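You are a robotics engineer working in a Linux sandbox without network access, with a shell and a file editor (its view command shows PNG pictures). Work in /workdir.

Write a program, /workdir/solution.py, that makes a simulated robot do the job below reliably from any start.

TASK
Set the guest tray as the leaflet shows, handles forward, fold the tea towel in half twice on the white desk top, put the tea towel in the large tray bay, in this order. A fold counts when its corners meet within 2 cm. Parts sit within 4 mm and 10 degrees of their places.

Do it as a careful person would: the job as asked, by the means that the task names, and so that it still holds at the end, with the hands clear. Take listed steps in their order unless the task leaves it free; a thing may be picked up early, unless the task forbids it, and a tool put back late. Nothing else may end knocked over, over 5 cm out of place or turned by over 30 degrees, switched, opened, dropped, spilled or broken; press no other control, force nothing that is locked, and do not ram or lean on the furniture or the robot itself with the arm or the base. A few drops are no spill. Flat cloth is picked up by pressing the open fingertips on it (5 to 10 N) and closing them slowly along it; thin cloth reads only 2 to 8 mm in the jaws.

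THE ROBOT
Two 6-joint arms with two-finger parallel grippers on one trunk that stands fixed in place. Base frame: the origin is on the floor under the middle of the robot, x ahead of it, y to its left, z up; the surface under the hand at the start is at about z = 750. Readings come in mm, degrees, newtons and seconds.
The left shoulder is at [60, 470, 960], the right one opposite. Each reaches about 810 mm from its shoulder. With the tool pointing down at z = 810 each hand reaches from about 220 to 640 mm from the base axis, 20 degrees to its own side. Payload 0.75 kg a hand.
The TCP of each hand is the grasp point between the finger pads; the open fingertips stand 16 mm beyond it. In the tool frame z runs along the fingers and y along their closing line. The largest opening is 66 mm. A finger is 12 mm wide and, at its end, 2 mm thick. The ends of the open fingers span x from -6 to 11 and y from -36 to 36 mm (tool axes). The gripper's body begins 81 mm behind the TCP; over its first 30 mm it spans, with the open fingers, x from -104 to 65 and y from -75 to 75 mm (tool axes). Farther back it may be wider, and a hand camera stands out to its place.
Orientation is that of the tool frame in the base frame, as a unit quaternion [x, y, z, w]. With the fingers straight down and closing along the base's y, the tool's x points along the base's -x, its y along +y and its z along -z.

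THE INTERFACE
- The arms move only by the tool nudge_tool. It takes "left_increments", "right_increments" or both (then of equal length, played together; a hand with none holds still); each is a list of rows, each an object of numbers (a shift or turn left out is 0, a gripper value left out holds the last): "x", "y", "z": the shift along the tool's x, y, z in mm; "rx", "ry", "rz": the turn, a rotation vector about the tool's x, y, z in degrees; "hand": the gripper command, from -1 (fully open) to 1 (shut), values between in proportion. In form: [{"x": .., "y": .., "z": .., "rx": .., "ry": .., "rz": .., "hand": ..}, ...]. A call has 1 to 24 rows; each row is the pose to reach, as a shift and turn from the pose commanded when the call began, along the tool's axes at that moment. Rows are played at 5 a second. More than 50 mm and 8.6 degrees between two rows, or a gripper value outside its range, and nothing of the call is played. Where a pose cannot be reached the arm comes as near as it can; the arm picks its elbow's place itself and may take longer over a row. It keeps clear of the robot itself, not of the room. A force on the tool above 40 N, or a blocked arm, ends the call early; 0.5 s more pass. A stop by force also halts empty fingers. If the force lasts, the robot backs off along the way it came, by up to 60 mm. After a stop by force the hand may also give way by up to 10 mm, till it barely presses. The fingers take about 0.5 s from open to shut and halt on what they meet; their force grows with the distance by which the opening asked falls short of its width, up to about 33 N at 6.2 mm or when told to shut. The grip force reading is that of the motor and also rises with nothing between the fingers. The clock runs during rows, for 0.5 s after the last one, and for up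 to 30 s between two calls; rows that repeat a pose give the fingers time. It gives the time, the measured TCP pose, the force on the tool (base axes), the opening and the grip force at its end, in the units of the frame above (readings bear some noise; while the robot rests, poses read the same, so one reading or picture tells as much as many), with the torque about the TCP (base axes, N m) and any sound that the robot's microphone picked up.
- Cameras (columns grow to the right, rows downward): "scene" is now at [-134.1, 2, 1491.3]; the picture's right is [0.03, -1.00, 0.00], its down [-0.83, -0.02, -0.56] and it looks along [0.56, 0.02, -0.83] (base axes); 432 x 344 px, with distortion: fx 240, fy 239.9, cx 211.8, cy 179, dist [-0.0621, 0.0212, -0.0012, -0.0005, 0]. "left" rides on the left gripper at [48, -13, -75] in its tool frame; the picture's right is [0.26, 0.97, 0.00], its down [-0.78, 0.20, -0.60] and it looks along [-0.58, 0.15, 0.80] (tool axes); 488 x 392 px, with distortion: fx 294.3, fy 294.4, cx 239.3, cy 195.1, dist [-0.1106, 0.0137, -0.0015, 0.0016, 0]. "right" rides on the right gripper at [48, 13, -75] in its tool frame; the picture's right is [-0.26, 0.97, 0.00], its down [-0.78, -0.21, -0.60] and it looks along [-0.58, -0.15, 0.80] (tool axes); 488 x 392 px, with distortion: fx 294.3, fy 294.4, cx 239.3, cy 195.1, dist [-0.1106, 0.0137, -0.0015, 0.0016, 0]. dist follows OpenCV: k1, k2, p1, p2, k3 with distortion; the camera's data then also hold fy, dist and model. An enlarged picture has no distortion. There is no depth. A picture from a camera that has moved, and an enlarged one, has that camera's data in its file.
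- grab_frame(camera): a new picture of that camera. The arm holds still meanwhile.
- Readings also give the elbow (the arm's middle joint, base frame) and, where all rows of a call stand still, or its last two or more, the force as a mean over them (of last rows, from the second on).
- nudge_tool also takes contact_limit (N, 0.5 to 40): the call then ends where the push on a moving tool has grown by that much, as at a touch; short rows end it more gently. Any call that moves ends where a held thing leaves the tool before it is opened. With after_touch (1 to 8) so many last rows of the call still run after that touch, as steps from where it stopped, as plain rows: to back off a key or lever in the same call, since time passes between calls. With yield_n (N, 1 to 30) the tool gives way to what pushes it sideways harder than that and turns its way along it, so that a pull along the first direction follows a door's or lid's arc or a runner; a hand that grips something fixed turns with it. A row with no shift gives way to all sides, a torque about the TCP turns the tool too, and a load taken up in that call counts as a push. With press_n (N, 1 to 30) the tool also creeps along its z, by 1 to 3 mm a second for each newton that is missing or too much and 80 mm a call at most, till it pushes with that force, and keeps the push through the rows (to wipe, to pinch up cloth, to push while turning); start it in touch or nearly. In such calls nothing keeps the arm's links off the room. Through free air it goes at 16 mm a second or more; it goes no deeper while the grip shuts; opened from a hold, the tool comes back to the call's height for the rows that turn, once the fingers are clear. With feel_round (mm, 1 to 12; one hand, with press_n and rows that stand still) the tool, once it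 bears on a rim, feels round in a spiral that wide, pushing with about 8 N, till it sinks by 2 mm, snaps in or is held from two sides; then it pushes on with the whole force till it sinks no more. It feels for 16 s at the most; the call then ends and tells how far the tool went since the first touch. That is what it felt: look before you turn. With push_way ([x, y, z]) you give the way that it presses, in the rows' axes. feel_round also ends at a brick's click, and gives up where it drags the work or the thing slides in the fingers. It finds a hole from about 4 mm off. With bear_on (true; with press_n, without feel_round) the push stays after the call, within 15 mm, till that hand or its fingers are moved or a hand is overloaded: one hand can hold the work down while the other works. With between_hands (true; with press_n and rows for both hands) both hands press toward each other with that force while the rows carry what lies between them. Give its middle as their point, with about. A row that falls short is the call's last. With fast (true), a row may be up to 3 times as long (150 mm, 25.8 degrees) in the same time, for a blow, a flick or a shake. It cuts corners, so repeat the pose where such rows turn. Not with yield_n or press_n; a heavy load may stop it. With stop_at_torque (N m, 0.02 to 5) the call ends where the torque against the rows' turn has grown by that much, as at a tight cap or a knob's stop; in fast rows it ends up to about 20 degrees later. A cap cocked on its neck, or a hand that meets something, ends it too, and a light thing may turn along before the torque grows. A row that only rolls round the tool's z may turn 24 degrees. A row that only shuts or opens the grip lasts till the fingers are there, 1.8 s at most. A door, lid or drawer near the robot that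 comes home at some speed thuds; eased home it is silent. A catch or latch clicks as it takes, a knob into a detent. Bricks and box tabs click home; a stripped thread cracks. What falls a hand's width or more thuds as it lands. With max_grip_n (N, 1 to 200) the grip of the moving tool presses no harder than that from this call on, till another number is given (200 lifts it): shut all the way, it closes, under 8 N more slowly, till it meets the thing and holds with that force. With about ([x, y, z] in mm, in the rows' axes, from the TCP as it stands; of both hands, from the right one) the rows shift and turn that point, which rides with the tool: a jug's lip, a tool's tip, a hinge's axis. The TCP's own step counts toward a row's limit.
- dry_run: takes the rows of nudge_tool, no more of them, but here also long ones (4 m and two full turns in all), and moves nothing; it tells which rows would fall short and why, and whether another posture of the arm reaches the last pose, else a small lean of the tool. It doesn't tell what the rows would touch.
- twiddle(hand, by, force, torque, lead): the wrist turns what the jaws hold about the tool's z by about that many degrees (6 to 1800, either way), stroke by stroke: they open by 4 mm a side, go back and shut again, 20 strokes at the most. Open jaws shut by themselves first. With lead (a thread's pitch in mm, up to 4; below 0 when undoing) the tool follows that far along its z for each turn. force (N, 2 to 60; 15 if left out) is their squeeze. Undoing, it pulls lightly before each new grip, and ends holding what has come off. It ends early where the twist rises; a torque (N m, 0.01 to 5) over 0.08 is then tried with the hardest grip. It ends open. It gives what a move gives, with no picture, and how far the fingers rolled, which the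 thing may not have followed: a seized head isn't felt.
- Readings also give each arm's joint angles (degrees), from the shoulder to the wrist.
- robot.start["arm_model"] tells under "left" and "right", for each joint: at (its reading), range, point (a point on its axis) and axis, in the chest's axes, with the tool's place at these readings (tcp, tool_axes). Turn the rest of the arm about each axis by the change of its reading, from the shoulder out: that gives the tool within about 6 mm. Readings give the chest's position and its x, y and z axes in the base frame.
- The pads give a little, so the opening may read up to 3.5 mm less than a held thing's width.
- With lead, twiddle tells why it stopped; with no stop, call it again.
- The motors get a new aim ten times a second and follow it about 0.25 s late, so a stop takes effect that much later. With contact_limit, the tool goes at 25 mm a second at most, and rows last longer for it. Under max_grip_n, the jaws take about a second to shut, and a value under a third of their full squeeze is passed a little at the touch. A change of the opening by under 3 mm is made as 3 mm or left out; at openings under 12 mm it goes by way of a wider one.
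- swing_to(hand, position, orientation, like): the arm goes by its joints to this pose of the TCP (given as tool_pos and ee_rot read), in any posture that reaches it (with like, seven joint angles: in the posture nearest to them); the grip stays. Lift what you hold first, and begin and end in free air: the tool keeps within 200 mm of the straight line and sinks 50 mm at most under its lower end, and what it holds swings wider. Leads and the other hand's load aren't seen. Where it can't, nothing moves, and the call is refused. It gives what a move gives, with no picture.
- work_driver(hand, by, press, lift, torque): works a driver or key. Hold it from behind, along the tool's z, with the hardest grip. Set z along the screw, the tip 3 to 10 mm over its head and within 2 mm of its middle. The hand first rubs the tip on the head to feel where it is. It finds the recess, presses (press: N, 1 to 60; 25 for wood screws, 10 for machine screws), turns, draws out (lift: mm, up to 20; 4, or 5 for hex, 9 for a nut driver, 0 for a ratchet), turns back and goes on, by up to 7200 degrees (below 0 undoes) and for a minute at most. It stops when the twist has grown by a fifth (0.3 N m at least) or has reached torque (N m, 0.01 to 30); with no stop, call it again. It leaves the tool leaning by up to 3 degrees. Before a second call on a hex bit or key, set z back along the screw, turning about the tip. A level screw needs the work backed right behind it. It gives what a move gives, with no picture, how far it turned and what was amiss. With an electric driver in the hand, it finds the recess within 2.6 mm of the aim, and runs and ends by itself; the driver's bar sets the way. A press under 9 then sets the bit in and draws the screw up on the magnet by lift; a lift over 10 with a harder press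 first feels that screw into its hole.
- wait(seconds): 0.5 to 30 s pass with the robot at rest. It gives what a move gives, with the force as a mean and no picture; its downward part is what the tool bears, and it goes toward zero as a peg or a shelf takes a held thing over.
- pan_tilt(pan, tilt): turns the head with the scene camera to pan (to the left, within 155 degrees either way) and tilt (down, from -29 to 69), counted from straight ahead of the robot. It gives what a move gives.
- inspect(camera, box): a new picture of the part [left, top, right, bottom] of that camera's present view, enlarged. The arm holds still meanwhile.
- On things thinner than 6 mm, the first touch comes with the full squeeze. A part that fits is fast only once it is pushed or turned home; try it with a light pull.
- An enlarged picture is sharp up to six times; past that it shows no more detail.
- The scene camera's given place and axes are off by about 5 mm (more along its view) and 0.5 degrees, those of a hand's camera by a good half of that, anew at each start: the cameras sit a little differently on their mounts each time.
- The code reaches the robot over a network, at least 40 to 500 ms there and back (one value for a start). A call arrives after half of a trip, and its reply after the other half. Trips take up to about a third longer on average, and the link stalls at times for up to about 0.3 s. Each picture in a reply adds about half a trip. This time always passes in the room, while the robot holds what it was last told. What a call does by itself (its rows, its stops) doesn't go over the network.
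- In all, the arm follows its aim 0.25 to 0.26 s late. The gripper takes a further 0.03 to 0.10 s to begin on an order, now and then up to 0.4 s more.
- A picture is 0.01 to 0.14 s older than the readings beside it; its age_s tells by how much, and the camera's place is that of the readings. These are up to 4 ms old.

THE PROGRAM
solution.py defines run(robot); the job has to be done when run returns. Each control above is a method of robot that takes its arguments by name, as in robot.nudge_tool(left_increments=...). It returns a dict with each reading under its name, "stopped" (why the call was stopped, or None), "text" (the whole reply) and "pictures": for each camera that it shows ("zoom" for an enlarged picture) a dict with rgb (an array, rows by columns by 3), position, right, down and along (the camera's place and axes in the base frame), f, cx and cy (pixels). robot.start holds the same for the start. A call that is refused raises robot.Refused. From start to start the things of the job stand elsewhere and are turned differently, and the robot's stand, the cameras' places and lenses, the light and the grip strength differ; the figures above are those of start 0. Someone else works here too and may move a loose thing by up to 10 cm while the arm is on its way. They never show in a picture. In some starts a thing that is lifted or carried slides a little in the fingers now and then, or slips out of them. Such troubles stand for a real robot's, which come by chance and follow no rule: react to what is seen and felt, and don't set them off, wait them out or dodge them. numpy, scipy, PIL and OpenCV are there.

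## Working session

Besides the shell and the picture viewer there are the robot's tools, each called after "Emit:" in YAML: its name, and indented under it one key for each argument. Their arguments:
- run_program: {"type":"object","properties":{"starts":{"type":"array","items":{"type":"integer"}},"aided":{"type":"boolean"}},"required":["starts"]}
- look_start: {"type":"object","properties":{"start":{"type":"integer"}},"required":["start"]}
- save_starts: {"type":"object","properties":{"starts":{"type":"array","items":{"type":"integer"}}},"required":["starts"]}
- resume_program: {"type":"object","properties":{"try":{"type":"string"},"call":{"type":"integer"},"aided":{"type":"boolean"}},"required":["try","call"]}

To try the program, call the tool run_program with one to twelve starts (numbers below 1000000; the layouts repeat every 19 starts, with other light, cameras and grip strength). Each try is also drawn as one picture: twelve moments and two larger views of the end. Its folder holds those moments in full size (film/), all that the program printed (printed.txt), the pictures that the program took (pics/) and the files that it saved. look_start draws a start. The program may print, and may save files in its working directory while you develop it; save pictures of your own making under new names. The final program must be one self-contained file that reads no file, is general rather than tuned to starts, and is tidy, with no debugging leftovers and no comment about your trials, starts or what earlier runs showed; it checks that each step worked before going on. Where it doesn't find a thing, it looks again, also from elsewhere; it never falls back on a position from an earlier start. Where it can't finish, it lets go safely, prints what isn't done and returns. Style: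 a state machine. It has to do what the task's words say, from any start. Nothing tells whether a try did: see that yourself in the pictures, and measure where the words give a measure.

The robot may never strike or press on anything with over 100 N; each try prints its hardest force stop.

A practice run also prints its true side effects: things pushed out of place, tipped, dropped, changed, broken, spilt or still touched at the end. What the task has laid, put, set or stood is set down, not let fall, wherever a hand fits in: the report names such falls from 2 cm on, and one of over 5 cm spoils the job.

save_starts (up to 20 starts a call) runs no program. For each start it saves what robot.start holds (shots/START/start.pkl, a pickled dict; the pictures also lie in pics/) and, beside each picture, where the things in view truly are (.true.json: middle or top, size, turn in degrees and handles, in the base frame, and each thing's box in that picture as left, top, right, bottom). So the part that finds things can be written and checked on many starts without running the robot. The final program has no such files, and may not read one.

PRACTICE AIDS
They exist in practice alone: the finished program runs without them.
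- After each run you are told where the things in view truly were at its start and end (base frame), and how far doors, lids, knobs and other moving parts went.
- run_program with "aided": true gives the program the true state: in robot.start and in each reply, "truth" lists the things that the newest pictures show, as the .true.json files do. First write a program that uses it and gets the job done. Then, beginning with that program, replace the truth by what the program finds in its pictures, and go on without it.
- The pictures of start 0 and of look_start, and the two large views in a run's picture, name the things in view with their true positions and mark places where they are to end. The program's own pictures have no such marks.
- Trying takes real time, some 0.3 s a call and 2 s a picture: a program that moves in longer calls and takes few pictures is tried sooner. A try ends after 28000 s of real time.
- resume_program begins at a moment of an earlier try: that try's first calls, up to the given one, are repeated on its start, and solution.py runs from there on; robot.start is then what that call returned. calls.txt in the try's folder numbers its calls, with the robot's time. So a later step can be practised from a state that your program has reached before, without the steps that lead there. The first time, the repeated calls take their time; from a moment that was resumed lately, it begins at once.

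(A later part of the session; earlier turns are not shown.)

```bash
cd /workdir && ls && wc -l src/*.py && cat src/a_base.py
```

```text
an1.py
an10.py
an11.py
an12.py
an13.py
an14.py
an2.py
an3.py
an4.py
an5.py
an6.py
an7.py
an8.py
an9.py
cl.py
cl2.py
cl3.py
cl4.py
cl5.py
cl6.py
cmp.py
cmp2.py
cmp3.py
dev0.py
dev1.py
e1.py
e10.py
e11.py
e12.py
e13.py
e14.py
e15.py
e2.py
e3.py
e4.py
e5.py
e6.py
e7.py
e8.py
e9.py
ed.py
hand.py
kin.py
last.sh
mk.sh
mock.py
mont.py
names.py
off1.py
off2.py
off3.py
off4.py
off5.py
offplan.py
p1.py
p2.py
pics
plan.py
replay.py
runs
sheet.py
shots
show.sh
solution.py
src
src_v1
start0
tile.py
v
vis0.py
vis1.py
  267 src/a_base.py
  410 src/b_vision.py
  199 src/c_cell.py
  157 src/d_parts.py
 1033 total
import cv2
import numpy as np

DESK = 750.0
UP, LEVEL = np.array([0.0, 0.0, 1.0]), np.array([1.0, 1.0, 0.0])
SIDES = ("left", "right")


class Trouble(Exception):
    """A step did not work out as planned."""


# ---------------------------------------------------------------- geometry

def turn(vector):
    """Rotation matrix of a rotation vector in degrees."""
    return cv2.Rodrigues(np.radians(np.asarray(vector, float)))[0]


def turn_vector(rotation):
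    """Rotation vector, in degrees, of a rotation matrix."""
    skew = np.array([rotation[2, 1] - rotation[1, 2], rotation[0, 2] - rotation[2, 0],
                     rotation[1, 0] - rotation[0, 1]]) / 2
    sine, cosine = np.linalg.norm(skew), (np.trace(rotation[:3, :3]) - 1) / 2
    if cosine < -0.9:
        return np.degrees(cv2.Rodrigues(np.ascontiguousarray(rotation[:3, :3]))[0].ravel())
    return np.degrees(skew * np.arctan2(sine, cosine) / max(sine, 1e-12))


def pose(position=(0, 0, 0), rotation=np.eye(3)):
    matrix = np.eye(4)
    matrix[:3, :3], matrix[:3, 3] = rotation, position
    return matrix


def small_pose(six):
    return pose(six[:3], turn(six[3:6]))


def inverse(matrix):
    return pose(-matrix[:3, 3] @ matrix[:3, :3], matrix[:3, :3].T)


def apply(matrix, points):
    return np.asarray(points, float) @ matrix[:3, :3].T + matrix[:3, 3]


def raised(matrix, height):
    return pose(matrix[:3, 3] + height * UP, matrix[:3, :3])


def spun(matrix, degrees):
    return matrix @ pose(rotation=turn([0, 0, degrees]))


def heading(degrees):
    """Level unit vector(s) of the given bearing(s)."""
    angle = np.radians(degrees)
    return np.stack([np.cos(angle), np.sin(angle), 0 * angle], -1)


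def bearing(vector):
    return np.degrees(np.arctan2(vector[1], vector[0]))


def wrap(degrees):
    return (degrees + 180) % 360 - 180


def unit(vector):
    return vector / (np.linalg.norm(vector, axis=-1, keepdims=True) + 1e-12)


def tool_pose(point, yaw, lean, at=(0, 0, 0)):
    """Pose that has the tool's point `at` on `point`, the fingers leaning toward `yaw`."""
    rotation = turn([0, 0, yaw]) @ turn([0, 180 - lean, 0])
    return pose(point - rotation @ np.asarray(at, float), rotation)


# -------------------------------------------------------------------- arms

SHOULDER = {"left": np.array([60.0, 470.0, 960.0]), "right": np.array([60.0, -470.0, 960.0])}
UPPER_ARM, FOREARM, HAND = np.array([59.55, 0.0, 300.0]), 300.0, 199.5
WRIST_TO_TOOL = turn([0, 90, 0])
JOINT_LOW = np.array([-120, -95, 16, -120, 14, -168])
JOINT_HIGH = np.array([120, 66, 170, 120, 120, 168])
LINK_WEIGHT = np.array([[0, 0, 0], [.8, .7, .9], [0, .7, .9], [0, 0, .9], [0, 0, .9], [0, 0, .9]]) * 9.81e-3


def chain(side, q):
    """Tool pose of the ideal arm and the torques that its weight puts on the joints."""
    frames = [turn([0, 0, q[0]])]
    for vector in ([0, q[1], 0], [0, q[2] - 90, 0], [q[3], 0, 0], [0, q[4], 0], [q[5], 0, 0]):
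        frames.append(frames[-1] @ turn(vector))
    shoulder = SHOULDER[side]
    elbow = shoulder + frames[1] @ UPPER_ARM
    wrist = elbow + frames[2][:, 0] * FOREARM
    axes = np.array([frame[:, k] for frame, k in zip(frames, (2, 1, 1, 0, 1, 0))])
    pivots = np.array([shoulder, shoulder, elbow, wrist, wrist, wrist])
    masses = np.array([.3 * shoulder + .7 * elbow, (elbow + wrist) / 2, wrist + 100 * axes[5]])
    lever = LINK_WEIGHT @ masses - LINK_WEIGHT.sum(1)[:, None] * pivots
    torque = lever[:, 0] * axes[:, 1] - lever[:, 1] * axes[:, 0]
    return pose(wrist + HAND * axes[5], frames[5] @ WRIST_TO_TOOL), torque


def joints_for(side, tool):
    """Joint angles of the ideal arm for a tool pose, or None beyond its reach."""
    wrist = tool[:3, 3] - HAND * tool[:3, 2] - SHOULDER[side]
    span, upper = np.linalg.norm(wrist), np.linalg.norm(UPPER_ARM)
    if not 30 < span < upper + FOREARM:
        return None
    at_shoulder = np.degrees(np.arccos((upper ** 2 + span ** 2 - FOREARM ** 2) / (2 * upper * span)))
    at_elbow = np.degrees(np.arccos((upper ** 2 + FOREARM ** 2 - span ** 2) / (2 * upper * FOREARM)))
    slant = np.degrees(np.arccos(wrist[2] / span)) - at_shoulder
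    q1 = slant - np.degrees(np.arctan2(UPPER_ARM[0], UPPER_ARM[2]))
    pitch = slant + 90 - at_elbow
    m = (turn([0, 0, bearing(wrist)]) @ turn([0, pitch, 0])).T @ tool[:3, :3] @ WRIST_TO_TOOL.T
    wrist_angles = np.arctan2(m[1, 0], -m[2, 0]), np.arccos(np.clip(m[0, 0], -1, 1)), np.arctan2(m[0, 1], m[0, 2])
    return np.r_[bearing(wrist), q1, pitch - q1 + 90, np.degrees(wrist_angles)]


def true_pose(side, q, errors):
    """Where the tool really is, given the arm's errors: joint zeros, flex, and seat of the base."""
    bent = q + errors[:6] + np.r_[0, errors[6:10], 0] * chain(side, q)[1]
    return base_error(side, errors) @ chain(side, bent)[0]


def base_error(side, errors):
    return pose(SHOULDER[side]) @ small_pose(errors[10:16]) @ pose(-SHOULDER[side])


def sag_and_slack(torque):
    """How far each soft joint sags under load, and how far friction holds it back."""
    sag = np.array([0, .1, 0, 0, .08, 0]) + np.array([0, .15, .125, 0, .5, 0]) * torque
    slack = np.array([.3, .12, 0, .12, .12, .35]) + np.array([0, .08, .13, 0, 0, 0]) * abs(torque)
    return sag, slack


class Arm:
    """Moves one arm to true poses, making up for its errors, sag and friction."""

    def __init__(self, robot, side, errors):
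        self.robot, self.side, self.errors = robot, side, errors
        self.read(robot.start)
        self.aimed = self.q

    def read(self, reply):
        x, y, z, w = unit(np.array(reply[self.side + "_ee_rot"], float))
        angle = np.degrees(2 * np.arctan2(np.linalg.norm([x, y, z]), w))
        self.q = joints_for(self.side, pose(reply[self.side + "_tool_pos"], turn(unit(np.array([x, y, z])) * angle)))
        self.opening = reply[self.side + "_opening"]
        self.force = np.array(reply[self.side + "_wrist_force"])

    def tool(self, q=None):
        return true_pose(self.side, self.q if q is None else q, self.errors())

    def solve(self, tool, rough=False):
        """Joint readings at which the tool really has this pose, or None."""
        errors = self.errors()
        q = joints_for(self.side, inverse(base_error(self.side, errors)) @ tool)
        if q is None:
            return None
        q = q - errors[:6]
        if not rough:
            q = q - np.r_[0, errors[6:10], 0] * chain(self.side, q)[1]
        q[5] = wrap(q[5])
        return q

    def margin(self, tool):
        """Degrees that the tightest joint has to spare at this pose."""
        q = self.solve(tool, rough=True)
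        return -90.0 if q is None else min((q - JOINT_LOW).min(), (JOINT_HIGH - q).min())

    def ease(self, tool):
        """Like `margin`, but wary of a stretched elbow, where the arm is hard to steer."""
        q = self.solve(tool, rough=True)
        return -90.0 if q is None else min((q - JOINT_LOW).min() + 6, (JOINT_HIGH - q).min() + 6, q[2] - 22)

    def within_reach(self, tool):
        """The pose, drawn toward the shoulder as far as the arm needs."""
        tool = tool.copy()
        for _ in range(40):
            if self.ease(tool) < 6:
                tool[:3, 3] += 4 * unit((SHOULDER[self.side] - tool[:3, 3]) * LEVEL)
        return tool

    def command(self, q, way=0):
        """The pose to ask for so that the joints get to q, turning this way against their friction."""
        sag, slack = sag_and_slack(chain(self.side, q)[1])
        return chain(self.side, q - sag + slack * way)[0]

    def send(self, rows, **options):
        reply = self.robot.nudge_tool(**{self.side + "_increments": rows}, **options)
        self.read(reply)
        if reply["stopped"]:
            raise Trouble(f"the {self.side} arm was stopped: {reply['stopped']}")

    def play(self, path):
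        """Go through a list of joint readings, and end with no push left on the joints."""
        for part in np.array_split(np.array(path), -(-len(path) // 20)):
            origin = inverse(self.command(self.q + np.clip((self.aimed - self.q) / 2, -.3, .3)))
            last, way, commands = self.q, np.zeros(6), []
            for q in part:
                turning = abs(q - last) > 0.05
                way, last = np.where(turning, np.sign(q - last), way), np.where(turning, q, last)
                commands.append(self.command(q, way))
            rows, self.aimed = [np.zeros(6)], part[-1]
            for command in commands + 2 * commands[-1:] + [self.command(self.aimed)]:
                row = np.r_[(origin @ command)[:3, 3], turn_vector(origin @ command)]
                length = np.linalg.norm((row - rows[-1]).reshape(2, 3), axis=1) / [48, 8.4]
                rows += list(np.linspace(rows[-1], row, int(length.max()) + 2)[1:])
            for first in range(1, len(rows), 24):
                steps = [inverse(small_pose(rows[first - 1])) @ small_pose(row) for row in rows[first:first + 24]]
                self.send([dict(zip(("x", "y", "z", "rx", "ry", "rz"), np.r_[step[:3, 3], turn_vector(step)].tolist()))
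                           for step in steps])
            if abs(self.q - self.aimed).max() > 12:
                raise Trouble(f"the {self.side} hand fell short of its aim")

    def paced(self, joints_at, speed):
        """Cut a path (a function on 0..1) into rows that start and end gently."""
        marks = np.linspace(0, 1, 61)
        tools = [chain(self.side, joints_at(mark))[0] for mark in marks]
        steps = [inverse(a) @ b for a, b in zip(tools, tools[1:])]
        effort = np.cumsum([0] + [max(np.linalg.norm(step[:3, 3]) / speed,
                                      np.linalg.norm(turn_vector(step)) / 6.0, 1e-6) for step in steps])
        shares = np.cumsum(np.r_[.5, np.ones(int(effort[-1])), .5]) if effort[-1] > .5 else np.ones(1)
        return [joints_at(mark) for mark in np.interp(shares / shares[-1] * effort[-1], effort, marks)]

    def swing(self, route, speed=27.0):
        """Go by way of these joint readings, all joints turning evenly between them."""
        route = np.array(route)
        marks = np.cumsum(np.r_[0, abs(np.diff(route, axis=0)).max(1) + 1e-6])
        self.play(self.paced(lambda t: np.array([np.interp(t * marks[-1], marks, angles) for angles in route.T]), speed))

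    def follow(self, tool_at, speed=20.0):
        """Lead the tool from where it is along a path of true poses (a function on 0..1)."""
        def joints_at(t):
            q = self.solve(tool_at(t))
            if q is None:
                raise Trouble(f"the path is beyond the reach of the {self.side} arm")
            return q
        lag = self.q - joints_at(0)
        self.play(self.paced(lambda t: joints_at(t) + (1 - t) ** 2 * lag, speed))

    def line(self, goal, speed=20.0):
        start = self.tool()
        swivel = turn_vector(start[:3, :3].T @ goal[:3, :3])
        self.follow(lambda t: pose(start[:3, 3] + t * (goal - start)[:3, 3], start[:3, :3] @ turn(t * swivel)), speed)

    def settle(self, point, at=(0, 0, 0), within=1.0, tries=3):
        """Bring the tool's point `at` onto a nearby `point`, by the shoulder and the wrist alone."""
        fine = np.eye(6)[[1, 3, 4]]
        for _ in range(tries):
            start = end = self.q
            if np.linalg.norm((point - apply(self.tool(), at)) * [1, 1, .4]) < within:
                break
            for _ in range(2):
                here = apply(self.tool(end), at)
                slopes = np.array([apply(self.tool(end + .1 * step), at) - here for step in fine]) / .1
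                end = end + np.linalg.solve(slopes.T, point - here) @ fine
            end = np.where(abs(end - start) > .12, end, start)
            self.play(self.paced(lambda t: start + t * (end - start), 7))
        return point - apply(self.tool(), at)

    def jaws(self, *openings, **options):
        """Set the jaws to these openings (mm), a row each, with the arm standing still."""
        self.send([{"hand": float(np.clip(1 - opening / 33, -1, 1))} for opening in openings], **options)
```

```bash
cd /workdir && cat src/d_parts.py && cat p1.py && cat dev1.py
```

```text
# -------------------------------------------------------- holders and cups

RIM_IN_HAND = {"holder": np.array([1.5, 0, -4]), "cup": np.array([1.5, 0, 3])}
SQUEEZE = {"holder": 20, "cup": 4.5}
CUP_SEAT = 3.0
LEANS, TURNS = np.array([0, 10, 19, 27, 34, -10, -20]), np.arange(0, 360, 10)
NEVER = 1e4


def grip_on(thing, lean, turned):
    """Pose of the tool, in the frame of a thing's stand, that takes it round its rim."""
    return tool_pose(thing.height * UP, turned, lean, RIM_IN_HAND[thing.kind])


def outline_of(thing):
    """Points on a thing, in the frame of its stand."""
    around = heading(np.arange(0, 360, 30))
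    handle = [(50, 0, 16), (50, 0, 36)] if thing.kind == "holder" else np.zeros((0, 3))
    return np.vstack([thing.foot_radius * around, thing.top_radius * around + thing.height * UP, handle])


class Parts:
    """Moves holders and cups; where one grip won't do, by way of the large bay."""

    def __init__(self, cell):
        self.cell, self.world = cell, cell.world
        self.in_hand = None

    def place_in_ring(self, holder):
        ring = self.world.rings[self.world.holders.index(holder)]
        return spun(pose(self.world.foot(ring), self.cell.tray()[:3, :3]), 180)

    def is_set(self, holder):
        """Whether a holder sits in its ring with the handle forward."""
        if not holder.found:
            return False
        off = inverse(self.place_in_ring(holder)) @ self.world.stand(holder)
        return (np.linalg.norm(off[:2, 3]) < 3.8 and off[2, 3] < 3.5 and off[2, 2] > np.cos(np.radians(5))
                and abs(bearing(off[:3, 0])) < 6.5)

    def cup_in(self, holder):
        """The cup that sits in a holder, if one does."""
        for cup in self.world.cups:
            off = self.world.top(cup) - self.world.foot(holder) - (CUP_SEAT + cup.height) * UP
            if cup.found and holder.found and np.linalg.norm(off[:2]) < 8 and off[2] < 6:
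                return cup
        return None

    def free_spot(self, thing):
        """A free stand in the large bay that both arms reach."""
        tray = self.cell.tray()
        middle = apply(inverse(tray), (0, 0, 0))[1].clip(-45, 45)
        spots = [tray @ pose((-RINGS_TO_BAY + ahead, aside, 0)) for ahead, aside in
                 ((0, middle), (0, 75), (0, -75), (45, middle), (-45, middle))]
        return max(spots, key=lambda spot: min(self.cell.clearance(apply(spot, outline_of(thing)), [thing], 0), 35))

    def costs(self, arm, thing, stand):
        """How awkward each grip (lean, turn) is on a thing at this stand."""
        tools = [stand @ grip_on(thing, lean, turned) for lean in LEANS for turned in TURNS]
        reach = np.array([arm.ease(raised(tool, 20)) for tool in tools])
        room = self.cell.clearance(np.array([apply(tool, GRIPPER) for tool in tools]), [thing], DESK - 20)
        costs = (12 / np.maximum(reach, .1)) ** 2 + (8 / np.maximum(room, .1)) ** 2 + NEVER * ((reach < 3) | (room < 2))
        return costs.reshape(len(LEANS), -1) + (LEANS[:, None] / 25) ** 2 + (LEANS[:, None] < 0)

    def plan(self, thing, goal):
        """The first hop of the easiest way to a goal: its cost, arm, grip, and the stand where it ends."""
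        spot, arms = self.free_spot(thing), list(self.cell.arms.values())
        start, relay, end = (np.array([[np.roll(costs, -spin, 1) for spin in range(len(TURNS))]
                                       for costs in (self.costs(arm, thing, stand) for arm in arms)])
                             for stand in (self.world.stand(thing), spot, goal))
        if thing.kind == "holder":
            end[:, 1:] = NEVER
            for costs in (start, relay):
                costs += NEVER * (abs(wrap(2 * TURNS)) > 100)
        onward = (relay + end.min(1, keepdims=True)).min((0, 2, 3))
        ways = np.array([start[:, :1] + end, start[:, :1] + relay + onward[:, None, None] + 3])
        relayed, side, spin, lean, turned = np.unravel_index(np.argmin(ways), ways.shape)
        if ways.min() >= NEVER:
            raise Trouble(f"no grip was found for the {thing}")
        return (ways.min(), arms[side], grip_on(thing, LEANS[lean], TURNS[turned]),
                spun(spot if relayed else goal, TURNS[spin]))

    def hop(self, thing, goal):
        """Bring a thing to its goal, or else into the large bay."""
        _, arm, grip, _ = self.plan(thing, goal)
        self.cell.make_way(arm)
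        self.look(arm, thing, raised(self.world.stand(thing) @ grip, 105), 20)
        _, chosen, grip, stand = self.plan(thing, goal)
        if chosen is arm:
            self.take(arm, thing, grip)
            self.set_down(arm, thing, stand)

    def look(self, arm, thing, tool, doubt):
        """Look at a thing from this pose of the tool."""
        self.cell.travel(arm, arm.within_reach(tool))
        picture = self.cell.photo(arm)
        seen, missed = self.world.learn(picture, doubt=doubt)
        if thing not in seen:
            self.world.loosen(thing, 5, 2, 4)
            self.world.track(picture, thing, 14)
            seen, missed = self.world.learn(picture)
        if thing not in seen:
            raise Trouble(f"the {thing} is not where it was")
        return missed

    def take(self, arm, thing, grip):
        world, rim = self.world, RIM_IN_HAND[thing.kind]
        arm.jaws(66)
        planned = world.stand(thing)
        world.loosen(thing, 1.5, 1, 2)
        self.look(arm, thing, raised(planned @ grip, 42), 10)
        stand = world.stand(thing)
        if thing.kind == "holder" and abs(wrap(thing.handle() - bearing(planned[:3, 0]))) > 12:
            raise Trouble(f"the handle of the {thing} is not where it seemed")
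        tool, top = stand @ grip, world.top(thing)
        arm.line(raised(tool, 22 - rim[2]), 14)
        arm.settle(top + (22 - rim[2]) * UP, rim)
        arm.settle(top, rim, 1.8, 2)
        arm.jaws(0, 0, max_grip_n=SQUEEZE[thing.kind])
        if not 35 < arm.opening < 63:
            raise Trouble(f"the jaws missed the {thing}")
        self.in_hand = arm, thing, inverse(arm.tool()) @ stand
        arm.line(arm.within_reach(raised(arm.tool(), 30)), 10)

    def look_in_hand(self):
        """Measure anew how the thing sits between the fingers."""
        arm, thing, held = self.in_hand
        if arm.opening < 30:
            raise Trouble(f"the {thing} slipped out of the fingers")
        picture = self.cell.photo(arm)
        self.world.expect(thing, arm.tool() @ held, 4, 4, 5)
        self.world.track(picture, thing, 8)
        if thing in self.world.learn(picture)[0]:
            held = inverse(self.world.frames(picture, self.world.x)[0]) @ self.world.stand(thing)
            self.in_hand = arm, thing, held
        return held

    def set_down(self, arm, thing, stand):
        world = self.world
        in_holder = stand[2, 3] > TRAY_FLOOR + CUP_SEAT / 2
        above, brink, drop = (50, 42, 3) if in_holder else (30, 13, 1)
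        held = self.look_in_hand()
        body = np.vstack([GRIPPER, apply(held, outline_of(thing))])
        self.cell.travel(arm, arm.within_reach(raised(stand, above) @ inverse(held)), body, [thing])
        held = self.look_in_hand()
        arm.line(raised(stand, brink) @ inverse(held), 10)
        arm.settle(stand[:3, 3] + brink * UP, held[:3, 3])
        if in_holder:
            arm.line(raised(stand, 20) @ inverse(held), 8)
        arm.settle(stand[:3, 3] + drop * UP, held[:3, 3], 1.8, 2)
        arm.jaws(66, 66)
        self.in_hand = None
        world.expect(thing, stand, 2, 1.5, 2)
        arm.settle(arm.tool()[:3, 3] + 24 * UP, tries=1)
        self.look(arm, thing, raised(arm.tool(), 70), 0)
import os
def truth_of(robot,world,thing,off=np.zeros(3)):
    best=None
    for t in robot.truth or []:
        if t['name']==('small white cup' if thing.kind=='cup' else f'{thing.colour} cup holder'):
            c=np.array(t['centre'],float); h=t['yaw']-90
            if thing.kind=='holder': c=c-10.5*heading(h)
            c[2]=t['foot_top_z'][0]
            d=np.linalg.norm(c-world.foot(thing))
            if best is None or d<best[0]: best=d,c,h,t['tilt']
    return 'none' if best is None else f'est-true {world.foot(thing)-best[1]} handle {wrap(thing.handle()-best[2]):.0f} tilt true {best[3]} est {world.x[thing.slots[3:]]} z {best[1][2]} votes {thing.handle_votes.max():.1f}'
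def spy(cls,name,after):
    f=getattr(cls,name)
    def g(self,*a,**k):
        r=f(self,*a,**k); after(self,r,*a,**k); return r
    setattr(cls,name,g)
spy(Arm,'settle',lambda s,r,*a,**k:dbg('    settle',len(LOG)-1,r,'F',s.force))
spy(Arm,'jaws',lambda s,r,*a,**k:dbg('    jaws',len(LOG)-1,a[-1],s.opening))
spy(Parts,'plan',lambda s,r,t,g:dbg(' plan',t,s.world.foot(t),round(t.handle()),'cost %.1f'%r[0],r[1].side,'lean %.0f'%np.degrees(-np.arcsin(r[2][2,0])),'turn %.0f'%bearing(-r[2][:3,0]),'to',r[3][:3,3],'%.0f'%bearing(r[3][:3,0])))
spy(Parts,'look',lambda s,r,a,t,*_:dbg('  look',t,truth_of(s.cell.robot,s.world,t)))
spy(Parts,'look_in_hand',lambda s,r:dbg('  in hand rim',apply(r,UP*s.in_hand[1].height),'axis',np.degrees(r[:3,2]),'h',np.degrees(r[:3,0]),truth_of(s.cell.robot,s.world,s.in_hand[1])))
def main(robot):
    C=Cell(robot); W=C.world; P=Parts(C); C.make_way(); C.find_rings(); C.find_leaflet(); C.find_things(W.holders+W.cups)
    for arm in C.arms.values(): C.make_way(arm); C.calibrate(arm)
    C.check_things(); troubles=0
    for n in range(30):
        try:
            todo=[h for h in W.holders if not P.is_set(h)]
            if todo:
                if not todo[0].found: raise Trouble('lost')
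                P.hop(todo[0],P.place_in_ring(todo[0])); continue
            empty=[h for h in W.holders if not P.cup_in(h)]
            if not empty: break
            free=[c for c in W.cups if c.found and c not in [P.cup_in(h) for h in W.holders]]
            if not free: raise Trouble('lost')
            goal=pose(W.foot(empty[0])*LEVEL+UP*(TRAY_FLOOR+CUP_SEAT)); P.hop(min(free,key=lambda c:np.linalg.norm(W.foot(c)-goal[:3,3])),goal)
        except Trouble as e:
            dbg('TROUBLE',len(LOG)-1,e); print('trouble',str(e)[:80]); troubles+=1
            if P.in_hand: P.in_hand[1].found=False
            P.in_hand=None
            for arm in C.arms.values():
                if arm.opening<64: arm.jaws(66,66)
                if arm.tool()[2,3]<DESK+100: arm.line(arm.within_reach(raised(arm.tool(),40)))
            if troubles>4: break
            C.check_things()
    C.make_way(); C.check_things(); print('hops',n,'set',[int(P.is_set(h)) for h in W.holders],[int(bool(P.cup_in(h))) for h in W.holders],'clock',robot.clock)
    for t in W.holders+W.cups: dbg('END',t,truth_of(robot,W,t))

import pickle, time
LOG = []
class Rec:
    def __init__(s, robot): s.r = robot; s.start = robot.start; s.Refused = robot.Refused; LOG.append(('start', {}, robot.start)); s.truth = robot.start.get('truth'); s.clock=0
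    def __getattr__(s, n):
        def f(**k):
            r = getattr(s.r, n)(**k); LOG.append((n, k, r))
            if r.get('truth'): s.truth = r['truth']
            s.clock=r.get('clock',s.clock)
            return r
        return f
np.set_printoptions(linewidth=200, suppress=True, precision=1)
DBG=open('dbg.txt','w')
def dbg(*a): print(*a,file=DBG,flush=True)
_learn=World.learn
def learn(self,picture,*a,**k):
    self.reset(self.jitter,0,JITTER_SPREAD); c0=self.frames(picture,self.x)[0]; r=_learn(self,picture,*a,**k)
    d=np.eye(4) if c0 is None else inverse(c0)@self.frames(picture,self.x)[0]
    dbg('   learn',len(LOG)-1,picture.name,len(r[0]),'missed',[str(m) for m in r[1]],'jump',d[:3,3],turn_vector(d),'jit',np.round(abs(self.x[self.jitter]/JITTER_SPREAD).max(),1)); return r
World.learn=learn
def run(robot):
    t = time.time()
    try: main(Rec(robot))
    finally:
        pickle.dump(LOG, open('log.pkl', 'wb')); print('real', round(time.time() - t), 'cpu', round(time.process_time()))
```

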